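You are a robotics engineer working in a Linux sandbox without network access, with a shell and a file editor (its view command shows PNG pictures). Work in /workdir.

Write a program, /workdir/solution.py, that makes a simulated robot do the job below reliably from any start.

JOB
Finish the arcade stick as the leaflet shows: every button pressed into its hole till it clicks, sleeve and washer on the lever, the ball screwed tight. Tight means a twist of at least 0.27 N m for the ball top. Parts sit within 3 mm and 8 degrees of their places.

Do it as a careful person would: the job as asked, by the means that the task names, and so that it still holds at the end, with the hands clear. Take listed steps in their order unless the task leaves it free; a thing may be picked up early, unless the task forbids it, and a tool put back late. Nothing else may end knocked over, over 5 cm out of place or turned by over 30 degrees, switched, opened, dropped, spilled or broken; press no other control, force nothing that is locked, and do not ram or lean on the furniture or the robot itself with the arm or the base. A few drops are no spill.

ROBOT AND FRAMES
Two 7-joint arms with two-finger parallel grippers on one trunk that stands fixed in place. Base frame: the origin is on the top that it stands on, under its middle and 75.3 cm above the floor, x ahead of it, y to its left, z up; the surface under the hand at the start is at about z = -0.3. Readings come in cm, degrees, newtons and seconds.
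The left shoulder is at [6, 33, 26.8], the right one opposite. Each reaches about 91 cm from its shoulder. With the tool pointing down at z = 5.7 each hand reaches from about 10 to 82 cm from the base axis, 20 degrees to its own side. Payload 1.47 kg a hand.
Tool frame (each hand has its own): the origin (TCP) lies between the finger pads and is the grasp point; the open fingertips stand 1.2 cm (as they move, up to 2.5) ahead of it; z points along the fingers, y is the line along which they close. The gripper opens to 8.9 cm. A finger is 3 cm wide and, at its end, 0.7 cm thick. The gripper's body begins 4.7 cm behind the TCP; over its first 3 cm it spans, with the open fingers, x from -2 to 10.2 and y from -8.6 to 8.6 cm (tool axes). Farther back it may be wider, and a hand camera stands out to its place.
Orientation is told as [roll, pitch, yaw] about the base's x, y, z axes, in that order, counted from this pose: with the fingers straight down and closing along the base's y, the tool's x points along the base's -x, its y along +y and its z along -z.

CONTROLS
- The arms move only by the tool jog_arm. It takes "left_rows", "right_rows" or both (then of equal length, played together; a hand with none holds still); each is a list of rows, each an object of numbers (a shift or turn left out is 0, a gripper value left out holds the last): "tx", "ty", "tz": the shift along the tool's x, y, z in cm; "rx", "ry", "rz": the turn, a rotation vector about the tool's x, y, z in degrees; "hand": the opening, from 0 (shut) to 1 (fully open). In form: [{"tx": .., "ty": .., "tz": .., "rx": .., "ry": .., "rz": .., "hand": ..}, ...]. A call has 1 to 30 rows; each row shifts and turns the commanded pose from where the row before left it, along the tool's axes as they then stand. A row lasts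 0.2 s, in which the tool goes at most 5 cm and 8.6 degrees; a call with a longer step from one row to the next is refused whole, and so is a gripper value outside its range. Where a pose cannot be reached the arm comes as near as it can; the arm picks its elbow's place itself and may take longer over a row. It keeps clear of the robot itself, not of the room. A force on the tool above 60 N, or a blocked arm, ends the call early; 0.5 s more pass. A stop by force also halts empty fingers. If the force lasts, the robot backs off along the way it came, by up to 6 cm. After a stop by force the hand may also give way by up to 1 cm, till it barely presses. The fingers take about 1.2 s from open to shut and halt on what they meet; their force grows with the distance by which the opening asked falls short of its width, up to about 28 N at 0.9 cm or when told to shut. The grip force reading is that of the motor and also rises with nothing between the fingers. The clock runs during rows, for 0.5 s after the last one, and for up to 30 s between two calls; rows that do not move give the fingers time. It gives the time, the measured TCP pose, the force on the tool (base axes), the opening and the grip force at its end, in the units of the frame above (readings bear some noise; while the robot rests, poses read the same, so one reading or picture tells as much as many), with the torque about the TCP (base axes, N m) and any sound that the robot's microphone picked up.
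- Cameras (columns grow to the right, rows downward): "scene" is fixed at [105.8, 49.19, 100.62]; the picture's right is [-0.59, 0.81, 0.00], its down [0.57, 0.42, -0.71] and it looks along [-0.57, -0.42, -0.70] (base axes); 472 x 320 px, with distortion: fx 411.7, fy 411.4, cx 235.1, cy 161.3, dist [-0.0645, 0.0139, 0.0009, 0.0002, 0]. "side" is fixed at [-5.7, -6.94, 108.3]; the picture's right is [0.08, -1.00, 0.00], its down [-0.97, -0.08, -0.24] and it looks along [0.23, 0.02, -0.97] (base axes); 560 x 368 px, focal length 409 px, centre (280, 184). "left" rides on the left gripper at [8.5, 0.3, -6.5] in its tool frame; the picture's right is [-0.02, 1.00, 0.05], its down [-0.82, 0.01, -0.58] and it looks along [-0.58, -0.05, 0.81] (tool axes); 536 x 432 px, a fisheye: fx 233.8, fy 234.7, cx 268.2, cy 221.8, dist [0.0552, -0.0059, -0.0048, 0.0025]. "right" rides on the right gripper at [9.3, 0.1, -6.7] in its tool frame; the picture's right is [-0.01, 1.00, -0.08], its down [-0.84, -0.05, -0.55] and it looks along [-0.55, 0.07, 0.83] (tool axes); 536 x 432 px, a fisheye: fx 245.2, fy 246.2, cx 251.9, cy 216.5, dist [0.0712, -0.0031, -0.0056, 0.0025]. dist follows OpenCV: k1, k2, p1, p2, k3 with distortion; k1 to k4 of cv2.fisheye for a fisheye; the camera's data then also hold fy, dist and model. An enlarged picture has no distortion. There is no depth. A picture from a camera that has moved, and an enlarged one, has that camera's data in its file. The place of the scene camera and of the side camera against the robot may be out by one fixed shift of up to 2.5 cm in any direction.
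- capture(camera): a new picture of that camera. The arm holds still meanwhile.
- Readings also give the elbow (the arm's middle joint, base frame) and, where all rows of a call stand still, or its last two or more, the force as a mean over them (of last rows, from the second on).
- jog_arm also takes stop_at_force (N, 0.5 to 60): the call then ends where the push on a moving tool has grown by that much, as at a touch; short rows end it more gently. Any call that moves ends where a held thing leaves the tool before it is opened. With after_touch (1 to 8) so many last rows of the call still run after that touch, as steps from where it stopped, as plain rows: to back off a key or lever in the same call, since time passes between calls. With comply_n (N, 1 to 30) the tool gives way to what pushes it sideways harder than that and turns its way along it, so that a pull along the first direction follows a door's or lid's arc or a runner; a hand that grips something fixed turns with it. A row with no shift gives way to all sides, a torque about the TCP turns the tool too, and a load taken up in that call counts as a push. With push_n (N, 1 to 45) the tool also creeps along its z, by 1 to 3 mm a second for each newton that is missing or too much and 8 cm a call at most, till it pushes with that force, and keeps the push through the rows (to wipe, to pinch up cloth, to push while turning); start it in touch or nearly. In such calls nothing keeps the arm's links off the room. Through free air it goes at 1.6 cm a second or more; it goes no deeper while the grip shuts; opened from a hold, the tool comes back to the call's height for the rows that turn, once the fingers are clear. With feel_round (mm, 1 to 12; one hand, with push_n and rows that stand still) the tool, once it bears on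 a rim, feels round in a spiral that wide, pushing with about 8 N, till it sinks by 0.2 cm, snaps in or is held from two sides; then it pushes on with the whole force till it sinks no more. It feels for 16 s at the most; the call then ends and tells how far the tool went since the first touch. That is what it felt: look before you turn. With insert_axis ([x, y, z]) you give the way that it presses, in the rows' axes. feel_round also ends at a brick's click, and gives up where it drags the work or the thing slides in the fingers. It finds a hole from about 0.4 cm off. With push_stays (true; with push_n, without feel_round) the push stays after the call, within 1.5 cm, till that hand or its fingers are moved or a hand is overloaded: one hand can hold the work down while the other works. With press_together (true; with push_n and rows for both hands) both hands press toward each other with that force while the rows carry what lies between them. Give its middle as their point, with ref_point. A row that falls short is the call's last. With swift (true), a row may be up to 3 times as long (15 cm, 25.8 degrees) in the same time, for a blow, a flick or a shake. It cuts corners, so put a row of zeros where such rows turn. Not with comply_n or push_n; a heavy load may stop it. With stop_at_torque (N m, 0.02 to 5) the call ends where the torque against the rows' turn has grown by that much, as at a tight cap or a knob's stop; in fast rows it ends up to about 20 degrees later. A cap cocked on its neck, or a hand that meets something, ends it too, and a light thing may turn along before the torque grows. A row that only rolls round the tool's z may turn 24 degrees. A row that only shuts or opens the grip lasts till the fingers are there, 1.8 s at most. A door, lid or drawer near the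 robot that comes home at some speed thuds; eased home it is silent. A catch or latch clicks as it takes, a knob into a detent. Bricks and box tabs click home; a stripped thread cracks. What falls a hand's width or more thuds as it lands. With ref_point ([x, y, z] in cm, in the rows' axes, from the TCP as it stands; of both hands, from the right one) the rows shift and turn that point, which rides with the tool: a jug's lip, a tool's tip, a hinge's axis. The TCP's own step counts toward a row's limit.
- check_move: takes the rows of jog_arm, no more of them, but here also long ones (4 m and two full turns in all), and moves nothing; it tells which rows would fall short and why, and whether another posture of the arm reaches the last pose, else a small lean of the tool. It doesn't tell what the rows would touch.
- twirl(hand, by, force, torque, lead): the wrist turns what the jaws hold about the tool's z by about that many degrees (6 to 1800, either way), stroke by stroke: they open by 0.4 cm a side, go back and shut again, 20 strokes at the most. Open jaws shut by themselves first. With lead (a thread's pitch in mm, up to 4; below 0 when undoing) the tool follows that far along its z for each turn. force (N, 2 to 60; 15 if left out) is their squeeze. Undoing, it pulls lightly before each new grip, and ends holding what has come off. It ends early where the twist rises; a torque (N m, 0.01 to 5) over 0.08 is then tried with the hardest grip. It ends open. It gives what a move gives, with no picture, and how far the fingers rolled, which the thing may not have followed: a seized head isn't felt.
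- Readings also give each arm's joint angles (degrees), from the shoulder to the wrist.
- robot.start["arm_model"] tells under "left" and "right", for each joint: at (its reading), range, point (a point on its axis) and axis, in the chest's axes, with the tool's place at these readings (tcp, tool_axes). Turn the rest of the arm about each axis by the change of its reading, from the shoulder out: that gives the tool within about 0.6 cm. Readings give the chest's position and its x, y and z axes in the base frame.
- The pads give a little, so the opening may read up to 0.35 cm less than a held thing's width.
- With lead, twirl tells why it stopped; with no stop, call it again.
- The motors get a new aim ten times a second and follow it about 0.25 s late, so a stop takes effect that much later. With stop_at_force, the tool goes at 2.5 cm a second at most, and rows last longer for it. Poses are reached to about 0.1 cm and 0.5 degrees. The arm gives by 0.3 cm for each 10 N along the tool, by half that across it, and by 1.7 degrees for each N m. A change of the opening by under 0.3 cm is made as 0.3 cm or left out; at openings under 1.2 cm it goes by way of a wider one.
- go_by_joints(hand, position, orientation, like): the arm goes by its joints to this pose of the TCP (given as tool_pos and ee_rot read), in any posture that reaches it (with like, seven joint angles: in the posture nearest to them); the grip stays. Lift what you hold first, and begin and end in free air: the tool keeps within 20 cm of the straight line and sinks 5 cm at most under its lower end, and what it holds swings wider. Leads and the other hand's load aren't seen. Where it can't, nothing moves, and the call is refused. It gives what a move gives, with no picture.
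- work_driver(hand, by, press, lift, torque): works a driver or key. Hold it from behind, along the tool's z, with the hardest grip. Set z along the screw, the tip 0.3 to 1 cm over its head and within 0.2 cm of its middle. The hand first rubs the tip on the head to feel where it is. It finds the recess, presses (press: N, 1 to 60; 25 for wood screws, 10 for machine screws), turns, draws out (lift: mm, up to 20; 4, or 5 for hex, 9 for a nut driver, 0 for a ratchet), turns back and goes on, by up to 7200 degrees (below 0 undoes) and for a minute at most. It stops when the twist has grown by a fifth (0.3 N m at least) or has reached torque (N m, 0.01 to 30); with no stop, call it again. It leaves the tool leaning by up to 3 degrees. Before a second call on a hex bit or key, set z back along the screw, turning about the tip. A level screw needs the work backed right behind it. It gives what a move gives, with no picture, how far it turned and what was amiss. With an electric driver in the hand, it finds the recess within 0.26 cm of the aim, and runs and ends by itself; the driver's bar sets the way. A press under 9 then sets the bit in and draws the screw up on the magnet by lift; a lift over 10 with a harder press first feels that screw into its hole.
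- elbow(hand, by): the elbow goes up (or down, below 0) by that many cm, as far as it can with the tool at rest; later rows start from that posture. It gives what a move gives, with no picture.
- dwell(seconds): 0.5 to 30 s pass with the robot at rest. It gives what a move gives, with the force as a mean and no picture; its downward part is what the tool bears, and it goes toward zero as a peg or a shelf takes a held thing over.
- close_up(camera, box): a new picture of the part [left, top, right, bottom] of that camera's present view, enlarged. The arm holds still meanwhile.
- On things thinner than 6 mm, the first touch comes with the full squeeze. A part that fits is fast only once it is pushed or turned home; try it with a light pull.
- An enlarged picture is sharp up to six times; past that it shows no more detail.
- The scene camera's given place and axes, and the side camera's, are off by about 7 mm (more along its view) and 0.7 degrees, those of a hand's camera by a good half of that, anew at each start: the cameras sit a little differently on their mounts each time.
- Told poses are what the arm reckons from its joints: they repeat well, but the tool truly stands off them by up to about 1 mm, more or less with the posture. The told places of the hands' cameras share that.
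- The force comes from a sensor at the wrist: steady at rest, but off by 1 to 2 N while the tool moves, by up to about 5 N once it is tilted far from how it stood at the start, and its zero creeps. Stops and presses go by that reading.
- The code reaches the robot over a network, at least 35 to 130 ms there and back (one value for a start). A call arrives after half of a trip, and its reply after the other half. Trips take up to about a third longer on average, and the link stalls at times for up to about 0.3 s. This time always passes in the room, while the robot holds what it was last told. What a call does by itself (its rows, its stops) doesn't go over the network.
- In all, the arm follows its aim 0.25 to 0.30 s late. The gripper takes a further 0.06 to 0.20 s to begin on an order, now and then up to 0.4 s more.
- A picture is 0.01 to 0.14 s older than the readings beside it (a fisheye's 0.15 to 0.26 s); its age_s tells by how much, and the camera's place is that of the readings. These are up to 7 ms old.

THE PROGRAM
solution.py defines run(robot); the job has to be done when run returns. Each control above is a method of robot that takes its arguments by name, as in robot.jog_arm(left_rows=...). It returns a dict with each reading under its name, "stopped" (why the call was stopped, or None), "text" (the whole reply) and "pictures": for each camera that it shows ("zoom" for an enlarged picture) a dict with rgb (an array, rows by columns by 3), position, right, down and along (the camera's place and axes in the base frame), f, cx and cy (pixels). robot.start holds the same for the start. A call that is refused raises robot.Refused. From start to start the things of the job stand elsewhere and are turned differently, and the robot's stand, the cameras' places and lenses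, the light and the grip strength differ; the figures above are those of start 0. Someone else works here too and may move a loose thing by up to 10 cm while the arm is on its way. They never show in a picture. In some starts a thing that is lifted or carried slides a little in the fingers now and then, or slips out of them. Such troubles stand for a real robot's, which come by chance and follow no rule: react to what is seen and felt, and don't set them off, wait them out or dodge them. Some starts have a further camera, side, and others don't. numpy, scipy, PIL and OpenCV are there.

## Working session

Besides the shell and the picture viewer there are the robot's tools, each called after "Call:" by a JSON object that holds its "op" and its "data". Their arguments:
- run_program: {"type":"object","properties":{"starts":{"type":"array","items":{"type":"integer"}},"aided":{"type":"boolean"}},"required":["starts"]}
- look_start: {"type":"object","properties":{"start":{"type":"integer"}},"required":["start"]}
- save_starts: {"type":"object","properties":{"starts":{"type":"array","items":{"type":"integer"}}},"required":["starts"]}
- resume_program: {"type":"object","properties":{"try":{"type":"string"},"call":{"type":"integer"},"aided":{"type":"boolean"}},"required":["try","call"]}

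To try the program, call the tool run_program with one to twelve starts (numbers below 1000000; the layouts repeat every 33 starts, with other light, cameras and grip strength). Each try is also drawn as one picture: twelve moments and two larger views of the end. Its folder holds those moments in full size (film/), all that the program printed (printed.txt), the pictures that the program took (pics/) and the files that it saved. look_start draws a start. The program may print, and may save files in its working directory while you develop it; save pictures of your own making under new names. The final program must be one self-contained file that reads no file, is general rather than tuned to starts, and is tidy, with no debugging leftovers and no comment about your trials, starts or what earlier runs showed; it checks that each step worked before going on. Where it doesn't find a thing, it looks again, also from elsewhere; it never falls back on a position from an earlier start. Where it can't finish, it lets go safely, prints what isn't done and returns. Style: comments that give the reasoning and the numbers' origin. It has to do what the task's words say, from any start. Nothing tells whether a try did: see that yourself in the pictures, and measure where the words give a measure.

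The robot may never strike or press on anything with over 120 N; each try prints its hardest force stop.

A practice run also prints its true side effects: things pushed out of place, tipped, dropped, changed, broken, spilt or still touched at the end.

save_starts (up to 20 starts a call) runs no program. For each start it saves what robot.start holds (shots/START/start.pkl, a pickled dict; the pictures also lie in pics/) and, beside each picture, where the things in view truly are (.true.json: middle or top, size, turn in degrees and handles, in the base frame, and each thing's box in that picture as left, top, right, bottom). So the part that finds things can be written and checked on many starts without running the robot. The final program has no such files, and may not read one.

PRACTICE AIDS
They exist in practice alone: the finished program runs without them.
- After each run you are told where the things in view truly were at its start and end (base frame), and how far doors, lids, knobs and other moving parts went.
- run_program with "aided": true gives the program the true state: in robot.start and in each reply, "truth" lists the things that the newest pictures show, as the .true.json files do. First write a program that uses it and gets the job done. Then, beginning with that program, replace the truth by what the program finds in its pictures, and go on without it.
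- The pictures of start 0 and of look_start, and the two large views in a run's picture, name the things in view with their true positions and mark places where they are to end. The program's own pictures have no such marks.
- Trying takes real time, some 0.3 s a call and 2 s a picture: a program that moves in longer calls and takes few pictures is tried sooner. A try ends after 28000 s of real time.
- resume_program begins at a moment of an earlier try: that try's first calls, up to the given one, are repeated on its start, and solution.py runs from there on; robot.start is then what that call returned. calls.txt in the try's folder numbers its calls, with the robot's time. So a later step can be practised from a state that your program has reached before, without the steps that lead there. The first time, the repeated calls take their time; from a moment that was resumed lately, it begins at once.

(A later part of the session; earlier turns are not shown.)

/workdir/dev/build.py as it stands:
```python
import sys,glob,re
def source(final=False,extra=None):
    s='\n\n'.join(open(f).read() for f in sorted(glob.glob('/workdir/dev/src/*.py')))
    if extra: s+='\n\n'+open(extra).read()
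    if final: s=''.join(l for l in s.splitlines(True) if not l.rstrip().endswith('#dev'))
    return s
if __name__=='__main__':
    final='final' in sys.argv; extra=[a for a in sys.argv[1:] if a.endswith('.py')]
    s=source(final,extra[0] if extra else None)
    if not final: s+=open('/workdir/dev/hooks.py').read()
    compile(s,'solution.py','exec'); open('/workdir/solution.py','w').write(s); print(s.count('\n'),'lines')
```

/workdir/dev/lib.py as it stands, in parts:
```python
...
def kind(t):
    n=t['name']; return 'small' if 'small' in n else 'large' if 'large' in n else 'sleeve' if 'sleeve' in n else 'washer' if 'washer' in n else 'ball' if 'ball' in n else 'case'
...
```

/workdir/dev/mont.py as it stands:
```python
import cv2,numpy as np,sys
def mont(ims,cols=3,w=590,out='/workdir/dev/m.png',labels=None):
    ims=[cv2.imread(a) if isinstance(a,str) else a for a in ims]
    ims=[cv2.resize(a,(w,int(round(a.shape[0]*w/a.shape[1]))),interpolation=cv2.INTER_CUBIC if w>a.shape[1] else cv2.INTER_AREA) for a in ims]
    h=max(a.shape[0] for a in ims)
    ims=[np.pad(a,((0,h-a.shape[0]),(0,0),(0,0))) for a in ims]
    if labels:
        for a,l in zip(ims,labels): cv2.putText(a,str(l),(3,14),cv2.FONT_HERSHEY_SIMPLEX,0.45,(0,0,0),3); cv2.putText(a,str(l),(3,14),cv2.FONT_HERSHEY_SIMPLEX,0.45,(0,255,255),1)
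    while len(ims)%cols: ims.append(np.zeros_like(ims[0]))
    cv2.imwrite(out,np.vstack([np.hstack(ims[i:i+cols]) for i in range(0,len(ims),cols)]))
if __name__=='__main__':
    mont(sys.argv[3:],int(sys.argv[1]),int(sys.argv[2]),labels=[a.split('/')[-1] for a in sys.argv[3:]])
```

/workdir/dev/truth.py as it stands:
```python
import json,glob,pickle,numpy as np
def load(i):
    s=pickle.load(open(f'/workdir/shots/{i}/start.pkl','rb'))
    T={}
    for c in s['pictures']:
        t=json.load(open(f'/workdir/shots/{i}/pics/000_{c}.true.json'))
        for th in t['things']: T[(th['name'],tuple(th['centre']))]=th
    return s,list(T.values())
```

View /workdir/start0/pics/000_scene.png

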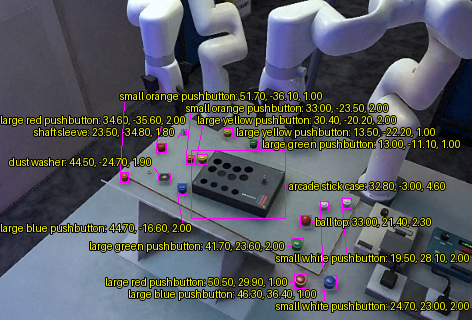

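```bash
cd /workdir && ls runs/008_start3 runs/012_start33; head -c 3000 runs/008_start3/calls.txt; echo; cat runs/008_start3/printed.txt | tail -50 | cut -c1-220
```

```text
runs/008_start3:
calls.txt
film
film.png
log.pkl
pics
printed.txt
solution.py

runs/012_start33:
calls.txt
film
film.png
log.txt
pics
printed.txt
rec.pkl
solution.py
1 2.2 s jog_arm
2 3.2 s jog_arm
3 6.6 s jog_arm
4 8.0 s jog_arm
5 8.1 s close_up
6 9.5 s jog_arm
7 11.1 s jog_arm
8 11.2 s close_up
9 13.8 s jog_arm
10 15.0 s jog_arm
11 15.0 s close_up
12 15.1 s close_up
13 18.9 s jog_arm
14 19.0 s close_up
15 19.1 s close_up
16 20.1 s jog_arm
17 21.1 s jog_arm
18 21.2 s close_up
19 23.6 s jog_arm
20 24.9 s jog_arm
21 25.0 s close_up
22 27.0 s jog_arm
23 28.6 s jog_arm
24 28.6 s close_up
25 30.9 s jog_arm
26 32.1 s jog_arm
27 32.2 s close_up
28 32.2 s close_up
29 35.5 s jog_arm
30 35.6 s close_up
31 35.7 s close_up
32 36.9 s jog_arm
33 37.9 s jog_arm
34 38.0 s close_up
35 40.6 s jog_arm
36 42.0 s jog_arm
37 42.1 s close_up
38 43.3 s jog_arm
39 44.9 s jog_arm
40 45.0 s close_up
41 47.6 s jog_arm
42 48.8 s jog_arm
43 48.9 s close_up
44 49.0 s close_up
45 50.8 s jog_arm
46 50.8 s close_up
47 50.9 s close_up
48 51.7 s jog_arm
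49 103.8 s twirl
50 103.9 s close_up
51 146.9 s twirl
52 147.0 s close_up
53 181.7 s twirl
54 181.8 s close_up
55 182.8 s jog_arm
56 183.6 s jog_arm
57 183.7 s close_up

jog_arm t=27.0 (3.3s) [43.24, 27.86, 3.1] [-0.1, 0.0, 150.2] [0.0, 0.3, 0.2] [-0.03, 0.0, 0.01] 3.2 27.0  
jog_arm t=28.6 (3.4s) [43.22, 27.92, 13.99] [0.0, 0.0, 150.2] [-0.2, 0.1, -0.1] [-0.01, -0.03, 0.0] 3.2 27.4  
[('arcade stick case', [53.3, 5.7, 3.8], 94.0, 0, [0.0, 7.7]), ('dust washer', [43.2, 27.9, 12.2], -97.0, 0, [12.1, 12.3])]
jog_arm t=32.1 (2.5s) [55.23, -2.05, 9.99] [-0.1, 0.0, 150.2] [-0.1, 0.1, 0.0] [-0.02, -0.01, 0.01] 3.2 27.6  
[('arcade stick case', [53.3, 5.7, 3.8], 94.0, 0, [0.0, 7.7]), ('dust washer', [55.2, -2.0, 8.2], -97.0, 0, [8.1, 8.3])]
jog_arm t=35.5 (6.2s) [55.23, -2.02, 7.51] [-0.1, 0.0, 150.1] [0.0, 0.1, 0.0] [0.0, -0.01, 0.0] 3.2 27.1  
[('arcade stick case', [53.3, 5.7, 3.8], 94.0, 0, [0.0, 7.7]), ('dust washer', [55.2, -2.0, 5.7], -97.0, 0, [5.6, 5.8])]
jog_arm t=36.9 (1.4s) [55.23, -2.01, 7.52] [-0.1, 0.0, 150.2] [0.0, 0.1, 0.0] [0.0, 0.0, 0.0] 4.54 0.1  
[('arcade stick case', [53.3, 5.7, 3.8], 94.0, 0, [0.0, 7.7]), ('dust washer', [55.2, -2.0, 4.5], -101.0, 0, [4.4, 4.6])]
jog_arm t=43.3 (2.7s) [50.56, 41.37, 2.47] [1.1, 0.3, 149.3] [-7.2, -6.2, 12.2] [-0.43, 0.2, -0.16] 3.31 25.3  
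jog_arm t=44.9 (2.5s) [50.7, 41.73, 13.89] [0.1, 0.1, 149.8] [0.0, 0.1, -0.3] [-0.01, -0.01, 0.0] 3.31 24.9  
[('arcade stick case', [53.3, 5.7, 3.8], 94.0, 0, [0.0, 7.7]), ('ball top', [50.7, 41.7, 12.1], 85.0, 1, [10.5, 13.7])]
jog_arm t=48.8 (1.7s) [55.2, -2.02, 11.13] [0.1, 0.1, 149.8] [0.0, 0.1, -0.2] [-0.01, 0.0, 0.01] 3.31 24.9  
[('arcade stick case', [53.3, 5.7, 3.8], 94.0, 0, [0.0, 7.7]), ('ball top', [55.2, -2.0, 9.3], 85.0, 1, [7.7, 11.0])]
jog_arm t=50.8 (3.6s) [55.2, -2.09, 10.5] [0.1, 0.2, 149.7] [-0.1, 0.1, 0.5] [-0.07, 0.01, 0.0] 3.31 24.6 stopped in row 6 (left hand): the force on the tool changed by as much as w 
[('arcade stick case', [53.3, 5.7, 3.8], 94.0, 0, [0.0, 7.7]), ('ball top', [55.2, -2.1, 8.7], 85.0, 0, [7.1, 10.3])]
jog_arm t=51.7 (1.8s) [55.2, -2.09, 10.5] [0.2, 0.2, 149.8] [-0.8, 0.6, 2.4] [-0.05, 0.05, 0.01] 3.31 24.3  
twirl t=103.8 (80.8s) [55.16, -2.18, 10.24] [0.0, -0.5, 149.7] [0.1, 0.1, -0.1] [0.0, 0.01, 0.01] 4.82 0.1  ['fingers rolled: 720.0', 'strokes: 6']
time_s: 103.8
left_tool_pos: [55.16, -2.18, 10.24]
left_ee_rot: [0.0, -0.5, 149.7]
left_wrist_force: [0.1, 0.1, -0.1]
left_mean force: [0.06, 0.31, -0.17]
left_torque: [0.0, 0.01, 0.01]
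left_grip_width: 4.82
left_gripper_force: 0.1
left_joint angles: [42.2, 33.8, -8.2, 91.5, 5.6, 55.5, 1.8]
left_elbow: [21.81, 19.7, 48.3]
right_tool_pos: [40.04, -34.98, 38.02]
right_ee_rot: [0.0, 0.0, 0.0]
right_wrist_force: [0.2, -0.2, 0.2]
right_mean force: [0.13, -0.22, 0.15]
right_torque: [0.03, 0.04, -0.02]
right_grip_width: 8.89
right_gripper_force: 0.0
right_joint angles: [23.8, -27.6, -19.6, 116.3, -9.0, 89.9, -173.8]
right_elbow: [-1.69, -38.3, 55.12]
chest position: [-0.02, 0.01, 26.81]
chest axes: [[1.0, 0.0, 0.0], [0.0, 1.0, 0.0], [0.0, 0.0, 1.0]]
fingers rolled: 720.0
strokes: 6
[('arcade stick case', [53.3, 5.6, 3.8], 94.0, 0, [0.0, 7.7]), ('ball top', [55.2, -2.1, 8.5], 84.0, 0, [6.9, 10.1])]
twirl t=146.9 (71.0s) [55.19, -2.11, 10.09] [1.1, 0.0, -30.5] [0.0, 0.1, -0.2] [-0.01, 0.01, 0.02] 4.82 0.1  ['fingers rolled: 720.0', 'strokes: 5']

[('arcade stick case', [53.3, 5.6, 3.8], 94.0, 0, [0.0, 7.7]), ('ball top', [55.2, -2.1, 8.3], 83.0, 0, [6.7, 9.9])]
twirl t=181.7 (57.3s) [55.22, -2.07, 10.08] [0.6, -0.7, 28.1] [0.0, 0.3, -0.2] [-0.03, 0.0, 0.02] 4.79 0.1 the twist at the wrist rose to the torque asked for ['fingers rolled: 139.0', 'strokes: 4', 'stopped: the twist a

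[('arcade stick case', [53.3, 5.6, 3.8], 94.0, 0, [0.0, 7.7]), ('ball top', [55.2, -2.1, 8.3], -103.0, 0, [6.7, 9.8])]
jog_arm t=182.8 (0.8s) [55.22, -2.07, 10.08] [0.6, -0.7, 28.1] [0.0, 0.2, -0.2] [-0.03, 0.0, 0.02] 4.32 0.0  
[('arcade stick case', [53.3, 5.6, 3.8], 94.0, 0, [0.0, 7.7]), ('ball top', [55.2, -2.1, 8.3], -103.0, 0, [6.7, 9.8])]
```

```bash
cd /workdir/dev && python3 - <<'E'
from lib import *
for i in range(33):
    s,T=load(i); c=[t for t in T if kind(t)=='case'][0]
    print(i,'case',c['centre'][:2],c['yaw'],c['size'][0],len(T),[(t['name'].replace(' pushbutton',''),t['centre'],t['tilt']) for t in T if t['tilt']>3])
E
```

```text
0 case [32.8, -3.0] -78.0 25.0 16 []
1 case [45.9, 27.5] 125.0 25.4 16 [('large blue', [50.1, -10.5, 1.0], 83)]
2 case [53.7, 0.4] 79.0 23.7 16 [('large red', [52.7, 38.0, 0.9], 83)]
3 case [53.3, 5.7] 94.0 24.5 16 []
4 case [46.2, -5.3] 75.0 24.6 16 []
5 case [60.2, 14.8] 100.0 23.7 16 [('large yellow', [50.4, -15.1, 1.3], 84), ('small white', [49.2, -20.7, 1.3], 138)]
6 case [51.9, -3.7] 92.0 24.5 16 []
7 case [55.3, -6.6] 80.0 24.1 16 [('large red', [73.7, -20.1, 0.7], 84)]
8 case [42.2, -24.6] 59.0 24.9 16 [('large red', [32.6, -61.7, 0.9], 84), ('large green', [15.0, -49.6, 1.1], 28), ('small orange', [45.3, 14.1, 0.6], 84)]
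9 case [48.8, 7.6] 66.0 24.4 16 []
10 case [37.6, -22.7] -140.0 25.4 16 [('large yellow', [6.3, -44.0, 0.9], 25), ('large red', [75.7, -6.5, 0.6], 84)]
11 case [51.7, 5.0] 84.0 23.9 16 []
12 case [54.2, 9.1] 109.0 25.2 16 []
13 case [42.3, 32.7] 137.0 25.2 16 []
14 case [41.9, -20.3] 131.0 23.9 16 []
15 case [56.2, 6.3] 89.0 23.9 16 []
16 case [33.2, -15.6] -85.0 23.8 16 []
17 case [44.9, -2.5] 76.0 24.1 16 []
18 case [56.7, 8.6] 97.0 25.3 16 []
19 case [50.8, 2.0] 87.0 23.9 16 []
20 case [57.5, 3.2] 85.0 24.3 16 []
21 case [52.3, 4.8] 78.0 24.0 16 [('large green', [37.2, -29.3, 1.3], 84)]
22 case [57.5, 11.3] 103.0 25.2 16 [('ball top', [35.5, 37.5, 1.6], 123)]
23 case [52.9, 7.9] 100.0 23.9 16 []
24 case [45.4, 9.6] 98.0 24.0 16 [('shaft sleeve', [33.2, 1.1, -0.2], 90), ('ball top', [27.0, 34.3, 0.8], 5)]
25 case [50.8, 8.9] 104.0 24.7 16 [('ball top', [75.7, 29.6, 1.3], 123)]
26 case [41.5, -19.4] 61.0 24.2 16 [('large green', [27.1, -53.5, 1.6], 24)]
27 case [49.1, 11.2] -173.0 24.7 16 []
28 case [44.5, 23.4] 115.0 24.4 16 [('large yellow', [49.8, -12.1, 1.3], 21), ('large yellow', [19.3, 52.6, 1.1], 84)]
29 case [49.9, -0.5] 91.0 24.5 16 [('large yellow', [72.9, 19.8, 1.1], 83), ('large green', [47.6, -36.7, 1.1], 84)]
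30 case [54.1, 16.0] 111.0 24.2 16 [('large blue', [82.2, -9.5, 1.4], 84)]
31 case [51.7, 25.2] 122.0 25.3 16 []
32 case [50.0, 16.3] 120.0 23.7 16 []
```

```bash
cd /workdir && cat runs/008_start3/solution.py; sed -n 1,200p runs/007_start3/solution.py | tail -45
```

```text
import numpy as np, cv2, pickle, time, os, sys
from scipy.spatial.transform import Rotation as Rot
R0=np.diag([-1.,1,-1])
def Rz(a): return Rot.from_euler('z',a,degrees=True).as_matrix()
def Ry(a): return Rot.from_euler('y',a,degrees=True).as_matrix()
def Rx(a): return Rot.from_euler('x',a,degrees=True).as_matrix()
def down(yaw,lean=0): return Rz(yaw)@R0@Ry(lean)
def project(c,P):
    P=np.atleast_2d(P); R=np.array([c['right'],c['down'],c['along']]); q=(P-np.array(c['position']))@R.T
    f=c['f']; fy=c.get('fy',f); m=c.get('model')
    if m=='fisheye':
        r=np.hypot(q[:,0],q[:,1])+1e-9; th=np.arctan2(r,q[:,2]); k=c['dist']; t2=th*th
        d=th*(1+t2*(k[0]+t2*(k[1]+t2*(k[2]+t2*k[3]))))/r; x,y=q[:,0]*d,q[:,1]*d
    else:
        x,y=q[:,0]/q[:,2],q[:,1]/q[:,2]
        if m=='radial':
            k1,k2,p1,p2,k3=c['dist']; r2=x*x+y*y; g=1+r2*(k1+r2*(k2+r2*k3))
            x,y=x*g+2*p1*x*y+p2*(r2+2*x*x),y*g+p1*(r2+2*y*y)+2*p2*x*y
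    return np.c_[c['cx']+f*x,c['cy']+fy*y]
class Bot:
    def __init__(s,robot):
        s.r=robot; s.st=dict(robot.start); s.log=[]; s.cams={k:{a:b for a,b in v.items() if a!='rgb'} for k,v in robot.start.get('pictures',{}).items()}
        s.mount={}
        for h in('left','right'):
            if h not in s.cams: s.cams[h]={a:b for a,b in robot.capture(camera=h)['pictures'][h].items() if a!='rgb'}
        if 'left_tool_pos' not in s.st: s.call('dwell',seconds=.5)
        for h in('left','right'):
            p,R=s.pose(h); c=s.cams[h]; s.mount[h]=(R.T@(c['position']-p),R.T@np.array([c['right'],c['down'],c['along']]).T)
        s.truth=robot.start.get('truth'); s.cmd={h:s.pose(h) for h in s.mount}
    def pose(s,h): return np.array(s.st[h+'_tool_pos']),Rot.from_euler('xyz',s.st[h+'_ee_rot'],degrees=True).as_matrix()@R0
    def call(s,name,v=False,**k):
        t=time.time(); r=getattr(s.r,name)(**k); s.st.update(r)
        if r.get('truth'): s.truth=r['truth']
        if v:
            h=k.get('hand') or ('left' if 'left_rows' in k else 'right' if 'right_rows' in k else v)
            extra=[l for l in r['text'].split('\n') if not l.startswith(('left_','right_','chest','time_s','left joints','right joints','stopped in'))]
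            print(name,'t=%.1f'%s.st['time_s'],'(%.1fs)'%(time.time()-t),*[s.st[h+x] for x in('_tool_pos','_ee_rot','_wrist_force','_torque','_grip_width','_gripper_force')],(r['stopped'] or '')[:75],extra or '')
        return r
    def rows(s,h,p,R,hand=None,step=4.5,turn=8):
        p0,Q=s.cmd[h]; p=np.array(p,float); w=Rot.from_matrix(Q.T@R).as_rotvec(degrees=True)
        if np.linalg.norm(w)>5 and abs(w[2])>.7*np.linalg.norm(w):
            j=s.st[h+'_joint angles'][6]+w[2]*(1 if h=='right' else -1)
            if abs(j)>170: w=w-w/np.linalg.norm(w)*360
        n=int(max(1,np.ceil(np.linalg.norm(p-p0)/step),np.ceil(np.linalg.norm(w)/turn))); out=[]
        for i in range(n):
            d=Q.T@(p-p0)/n; row=dict(zip(('tx','ty','tz','rx','ry','rz'),map(float,[*d,*(w/n)])))
            if hand is not None: row['hand']=hand
            out.append(row); Q=Q@Rot.from_rotvec(w/n,degrees=True).as_matrix()
        return out
    def move(s,h,p,R=None,hand=None,v=False,step=4.5,**k):
        if R is None: R=s.cmd[h][1]
        rows=s.rows(h,p,R,hand,step)+[{'tz':0}]*k.pop('rest',0)
        for i in range(0,len(rows),30):
            r=s.jog(h,rows[i:i+30],v,**k)
            if r['stopped']: break
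        return r
    def jog(s,h,rows,v=True,**k):
        r=s.call('jog_arm',v,**{h+'_rows':rows},**k); p,R=s.cmd[h]; p0=p
        for w in rows:
            p=p+R@[w.get(a,0) for a in('tx','ty','tz')]; R=R@Rot.from_rotvec([w.get(a,0) for a in('rx','ry','rz')],degrees=True).as_matrix()
        s.cmd[h]=(p,R)
        if 'push_n' in k or 'comply_n' in k or 'stop_at_torque' in k: s.cmd[h]=s.pose(h)
        elif r['stopped']:
            d=(p-p0)/(np.linalg.norm(p-p0)+1e-9); s.cmd[h]=(p0+d*(d@(s.pose(h)[0]-p0)),R)
        if 'out of reach' in r['text']: print([l for l in r['text'].split('\n') if 'out of reach' in l]); s.cmd[h]=s.pose(h)
        return r
    def cam(s,h):
        c=dict(s.cams[h])
        if h in s.mount:
            p,R=s.pose(h); t,M=s.mount[h]; c['position']=p+R@t; c['right'],c['down'],c['along']=(R@M).T
        return c
    def snap(s,h,tag=''):
        r=s.call('capture',camera=h); return s.keep(h,r['pictures'][h],tag,r)
    def keep(s,h,p,tag,r):
        p=dict(p,tag=tag,cam=h,truth=r.get('truth'),state={k:v for k,v in s.st.items() if k.startswith(('left_','right_'))}); s.log.append(p); return p
    def zoom(s,h,P,rad,tag=''):
        c=s.cam(h); u=project(c,np.array(P))[0]; r=c['f']*rad/np.linalg.norm(np.array(P)-c['position'])
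        try: r=s.call('close_up',camera=h,box=[int(a) for a in np.clip([u[0]-r,u[1]-r,u[0]+r,u[1]+r],0,[536,432]*2 if h in s.mount else [472,320]*2 if h=='scene' else [560,368]*2)])
        except s.r.Refused as e: print('refused',e); return
        return s.keep(h,r['pictures']['zoom'],tag,r)
    def save(s): pickle.dump(s.log,open('log.pkl','wb'))
    def thing(s,name,T=None): return [t for t in (T or s.truth) if name in t['name']]
def run(robot):
    b=Bot(robot); T=b.truth; h='left'
    top=np.array([53.36,5.63,4.45]); Rc=Rz(93.92); L=top+Rc@[-7.776,-1.368,0]
    b.move('right',[40,-35,38]); b.move(h,b.pose(h)[0]*[1,1,0]+[0,0,33])
    def inhand(tag):
        p,Q=b.pose(h); b.zoom(h,p+Q@[0,0,2.8],3.2,tag)
    def tell(name): print([(t['name'],t['centre'],t['yaw'],t['tilt'],t['foot_top_z']) for t in b.truth if name in t['name'] or 'case' in t['name']])
    R=down(150)
    # name, grip: fingertips above the part's foot, final foot height over panel while still held
    for name,g,zin in (('sleeve',1.1,.5),('washer',-.5,1.2),('ball',.7,1.5)):
        t=b.thing(name,T)[0]; P=np.array(t['centre'][:2])+[.05,-.03]; w=t['size'][0]; z0=t['foot_top_z'][0]
        if name=='sleeve': R=down(100)
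        b.move(h,[*P,14],R,hand=(w+1.4)/8.9); b.move(h,[*P,z0+g+2.45],R,rest=1); inhand('pre')
        b.jog(h,[{'hand':max(0,w-1)/8.9}]); b.move(h,[*P,14],R,rest=2,v=True); inhand('held'); tell(name)
        R=down(150)
        b.move(h,[*L[:2],14],R); b.move(h,[*L[:2],7.7+.4+g+2.45],R,rest=2,v=True); inhand('above'); b.zoom('scene',L+[0,0,3],6); tell(name)
        b.move(h,L+[0,0,zin+g+2.45],R,v=True,step=.2,stop_at_force=4)
        inhand('in'); b.zoom('scene',L+[0,0,3],6); tell(name)
        if name=='ball':
            b.jog(h,[{'tz':.1}])
            for k in range(4):
                r=b.call('twirl',True,hand=h,by=720,torque=.36,lead=1.0); print(r['text'] if k==0 else ''); b.zoom('scene',L+[0,0,3],6); tell(name)
                if r['stopped']: break
            b.cmd[h]=b.pose(h); R=b.cmd[h][1]
        b.jog(h,[{'hand':(w+1)/8.9}]); b.move(h,L+[0,0,10],R); b.zoom(h,L+[0,0,2],4,'released'); tell(name)
    b.save()
        if h in s.mount:
            p,R=s.pose(h); t,M=s.mount[h]; c['position']=p+R@t; c['right'],c['down'],c['along']=(R@M).T
        return c
    def snap(s,h,tag=''):
        r=s.call('capture',camera=h); return s.keep(h,r['pictures'][h],tag,r)
    def keep(s,h,p,tag,r):
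        p=dict(p,tag=tag,cam=h,truth=r.get('truth'),state={k:v for k,v in s.st.items() if k.startswith(('left_','right_'))}); s.log.append(p); return p
    def zoom(s,h,P,rad,tag=''):
        c=s.cam(h); u=project(c,np.array(P))[0]; r=c['f']*rad/np.linalg.norm(np.array(P)-c['position'])
        try: r=s.call('close_up',camera=h,box=[int(a) for a in np.clip([u[0]-r,u[1]-r,u[0]+r,u[1]+r],0,[536,432]*2 if h in s.mount else [472,320]*2 if h=='scene' else [560,368]*2)])
        except s.r.Refused as e: print('refused',e); return
        return s.keep(h,r['pictures']['zoom'],tag,r)
    def save(s): pickle.dump(s.log,open('log.pkl','wb'))
    def thing(s,name,T=None): return [t for t in (T or s.truth) if name in t['name']]
H=np.array([[-1.33,5.73],[2.09,5.73],[5.615,5.73],[9.14,5.73],[-1.33,-.748],[2.1,.582],[5.617,.582],[9.14,.016],[-1.33,-4.452],[2.095,-3.128],[5.618,-3.129],[9.141,-3.696],[-7.776,-1.368]])
def run(robot):
    b=Bot(robot); T=b.truth; h='left'
    top=np.array([53.29,5.63,4.45]); Rc=Rz(93.92); W=lambda i: top+Rc@[*H[i],0]
    b.move('right',[40,-35,38]); b.move(h,b.pose(h)[0]*[1,1,0]+[0,0,33])
    for yaw,z,lean in [(94,15,0),(184,15,0),(274,15,0),(184,15,25),(184,16,-15),(120,15,25)]:
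        R=down(yaw,lean); p=top*[1,1,0]+[0,0,z]+down(yaw)[:,0]*(0 if lean==0 else 6 if lean<0 else -4)
        b.move(h,p,R,v=True,rest=2); print('  want',p.round(2)); c=b.snap(h,'case'); print(c['position']); c=b.zoom(h,top,13,'case'); print(c['position'])
    R=down(184)
    def inhand(tag):
        p,Q=b.pose(h); b.zoom(h,p+Q@[0,0,2.8],3.2,tag)
    for P,i,w,err in (((50,24.8),1,2.5,0),((53.4,28.2),4,3.1,0),((68.2,32.2),9,3.1,.2)):
        R=down(184-90)
        b.move(h,[*P,14],R,hand=(w+1.4)/8.9); b.move(h,[*P,1.6+2.45],R,rest=1); inhand('pre')
        b.jog(h,[{'hand':(w-1)/8.9}]); b.move(h,[*P,14],R,rest=2,v=True); inhand('held')
        X=W(i)+[err,0,0]; b.move(h,[*X[:2],14],R); b.move(h,X+[0,0,4.05+.5],R,rest=2,v=True); inhand('above'); b.zoom('scene',X+[0,0,2],6)
        print([t for t in b.truth if np.hypot(*(np.array(t['centre'])-X)[:2])<1])
        b.move(h,X+[0,0,4.05-1.45],R,v=True,step=.12,stop_at_force=4)
        if err and b.pose(h)[0][2]>X[2]+3.5: b.jog(h,[{'tz':0}]*3,push_n=8,feel_round=4)
        inhand('in'); b.zoom('scene',X+[0,0,2],6)
        print([t for t in b.truth if np.hypot(*(np.array(t['centre'])-X)[:2])<1])
        b.jog(h,[{'hand':(w+.4)/8.9}]); b.move(h,X+[0,0,6],R); b.jog(h,[{'hand':0}]); b.zoom(h,X,3.2,'released')
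        print([t for t in b.truth if np.hypot(*(np.array(t['centre'])-X)[:2])<1])
        b.move(h,W(i)+[0,0,2.4],R,v=True,step=.2,stop_at_force=3)
        for k in range(8):
            b.jog(h,[{'tz':.22}])
            if b.st[h+'_wrist_force'][2]>42: break
        b.move(h,X+[0,0,6],R,rest=2); b.zoom(h,X,3.2,'pressed')
        print([t for t in b.truth if np.hypot(*(np.array(t['centre'])-X)[:2])<1])
        b.move(h,[*X[:2],14],R)
    b.save()
```

```bash
cd /workdir && ls runs/008_start3/pics | head -60 | tr '\n' ' '; ls runs/007_start3/pics | grep png | head -60 | tr '\n' ' '; python3 dev/mont.py 4 360 $(ls runs/008_start3/pics/*zoom*.png | sed -n '1,4p;8,10p;14,17p') $(ls runs/007_start3/pics/*zoom*.png | sed -n '1,5p')
```

```text
000_left.json 000_left.png 000_right.json 000_right.png 000_scene.json 000_scene.png 000_side.json 000_side.png 006_zoom.json 006_zoom.png 009_zoom.json 009_zoom.png 013_zoom.json 013_zoom.png 014_zoom.json 014_zoom.png 017_zoom.json 017_zoom.png 018_zoom.json 018_zoom.png 021_zoom.json 021_zoom.png 025_zoom.json 025_zoom.png 028_zoom.json 028_zoom.png 032_zoom.json 032_zoom.png 033_zoom.json 033_zoom.png 035_zoom.json 035_zoom.png 036_zoom.json 036_zoom.png 040_zoom.json 040_zoom.png 044_zoom.json 044_zoom.png 047_zoom.json 047_zoom.png 051_zoom.json 051_zoom.png 052_zoom.json 052_zoom.png 054_zoom.json 054_zoom.png 055_zoom.json 055_zoom.png 059_zoom.json 059_zoom.png 062_zoom.json 062_zoom.png 065_zoom.json 065_zoom.png 068_zoom.json 068_zoom.png 000_left.png 000_right.png 000_scene.png 000_side.png 005_left.png 006_zoom.png 008_left.png 009_zoom.png 012_left.png 013_zoom.png 015_left.png 016_zoom.png 019_left.png 020_zoom.png 022_left.png 023_zoom.png 027_zoom.png 030_zoom.png 034_zoom.png 035_zoom.png 038_zoom.png 039_zoom.png 043_zoom.png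 056_zoom.png 061_zoom.png 064_zoom.png 068_zoom.png 069_zoom.png 071_zoom.png 072_zoom.png 077_zoom.png 090_zoom.png 095_zoom.png 098_zoom.png 102_zoom.png 103_zoom.png 106_zoom.png 107_zoom.png 111_zoom.png 124_zoom.png 
```

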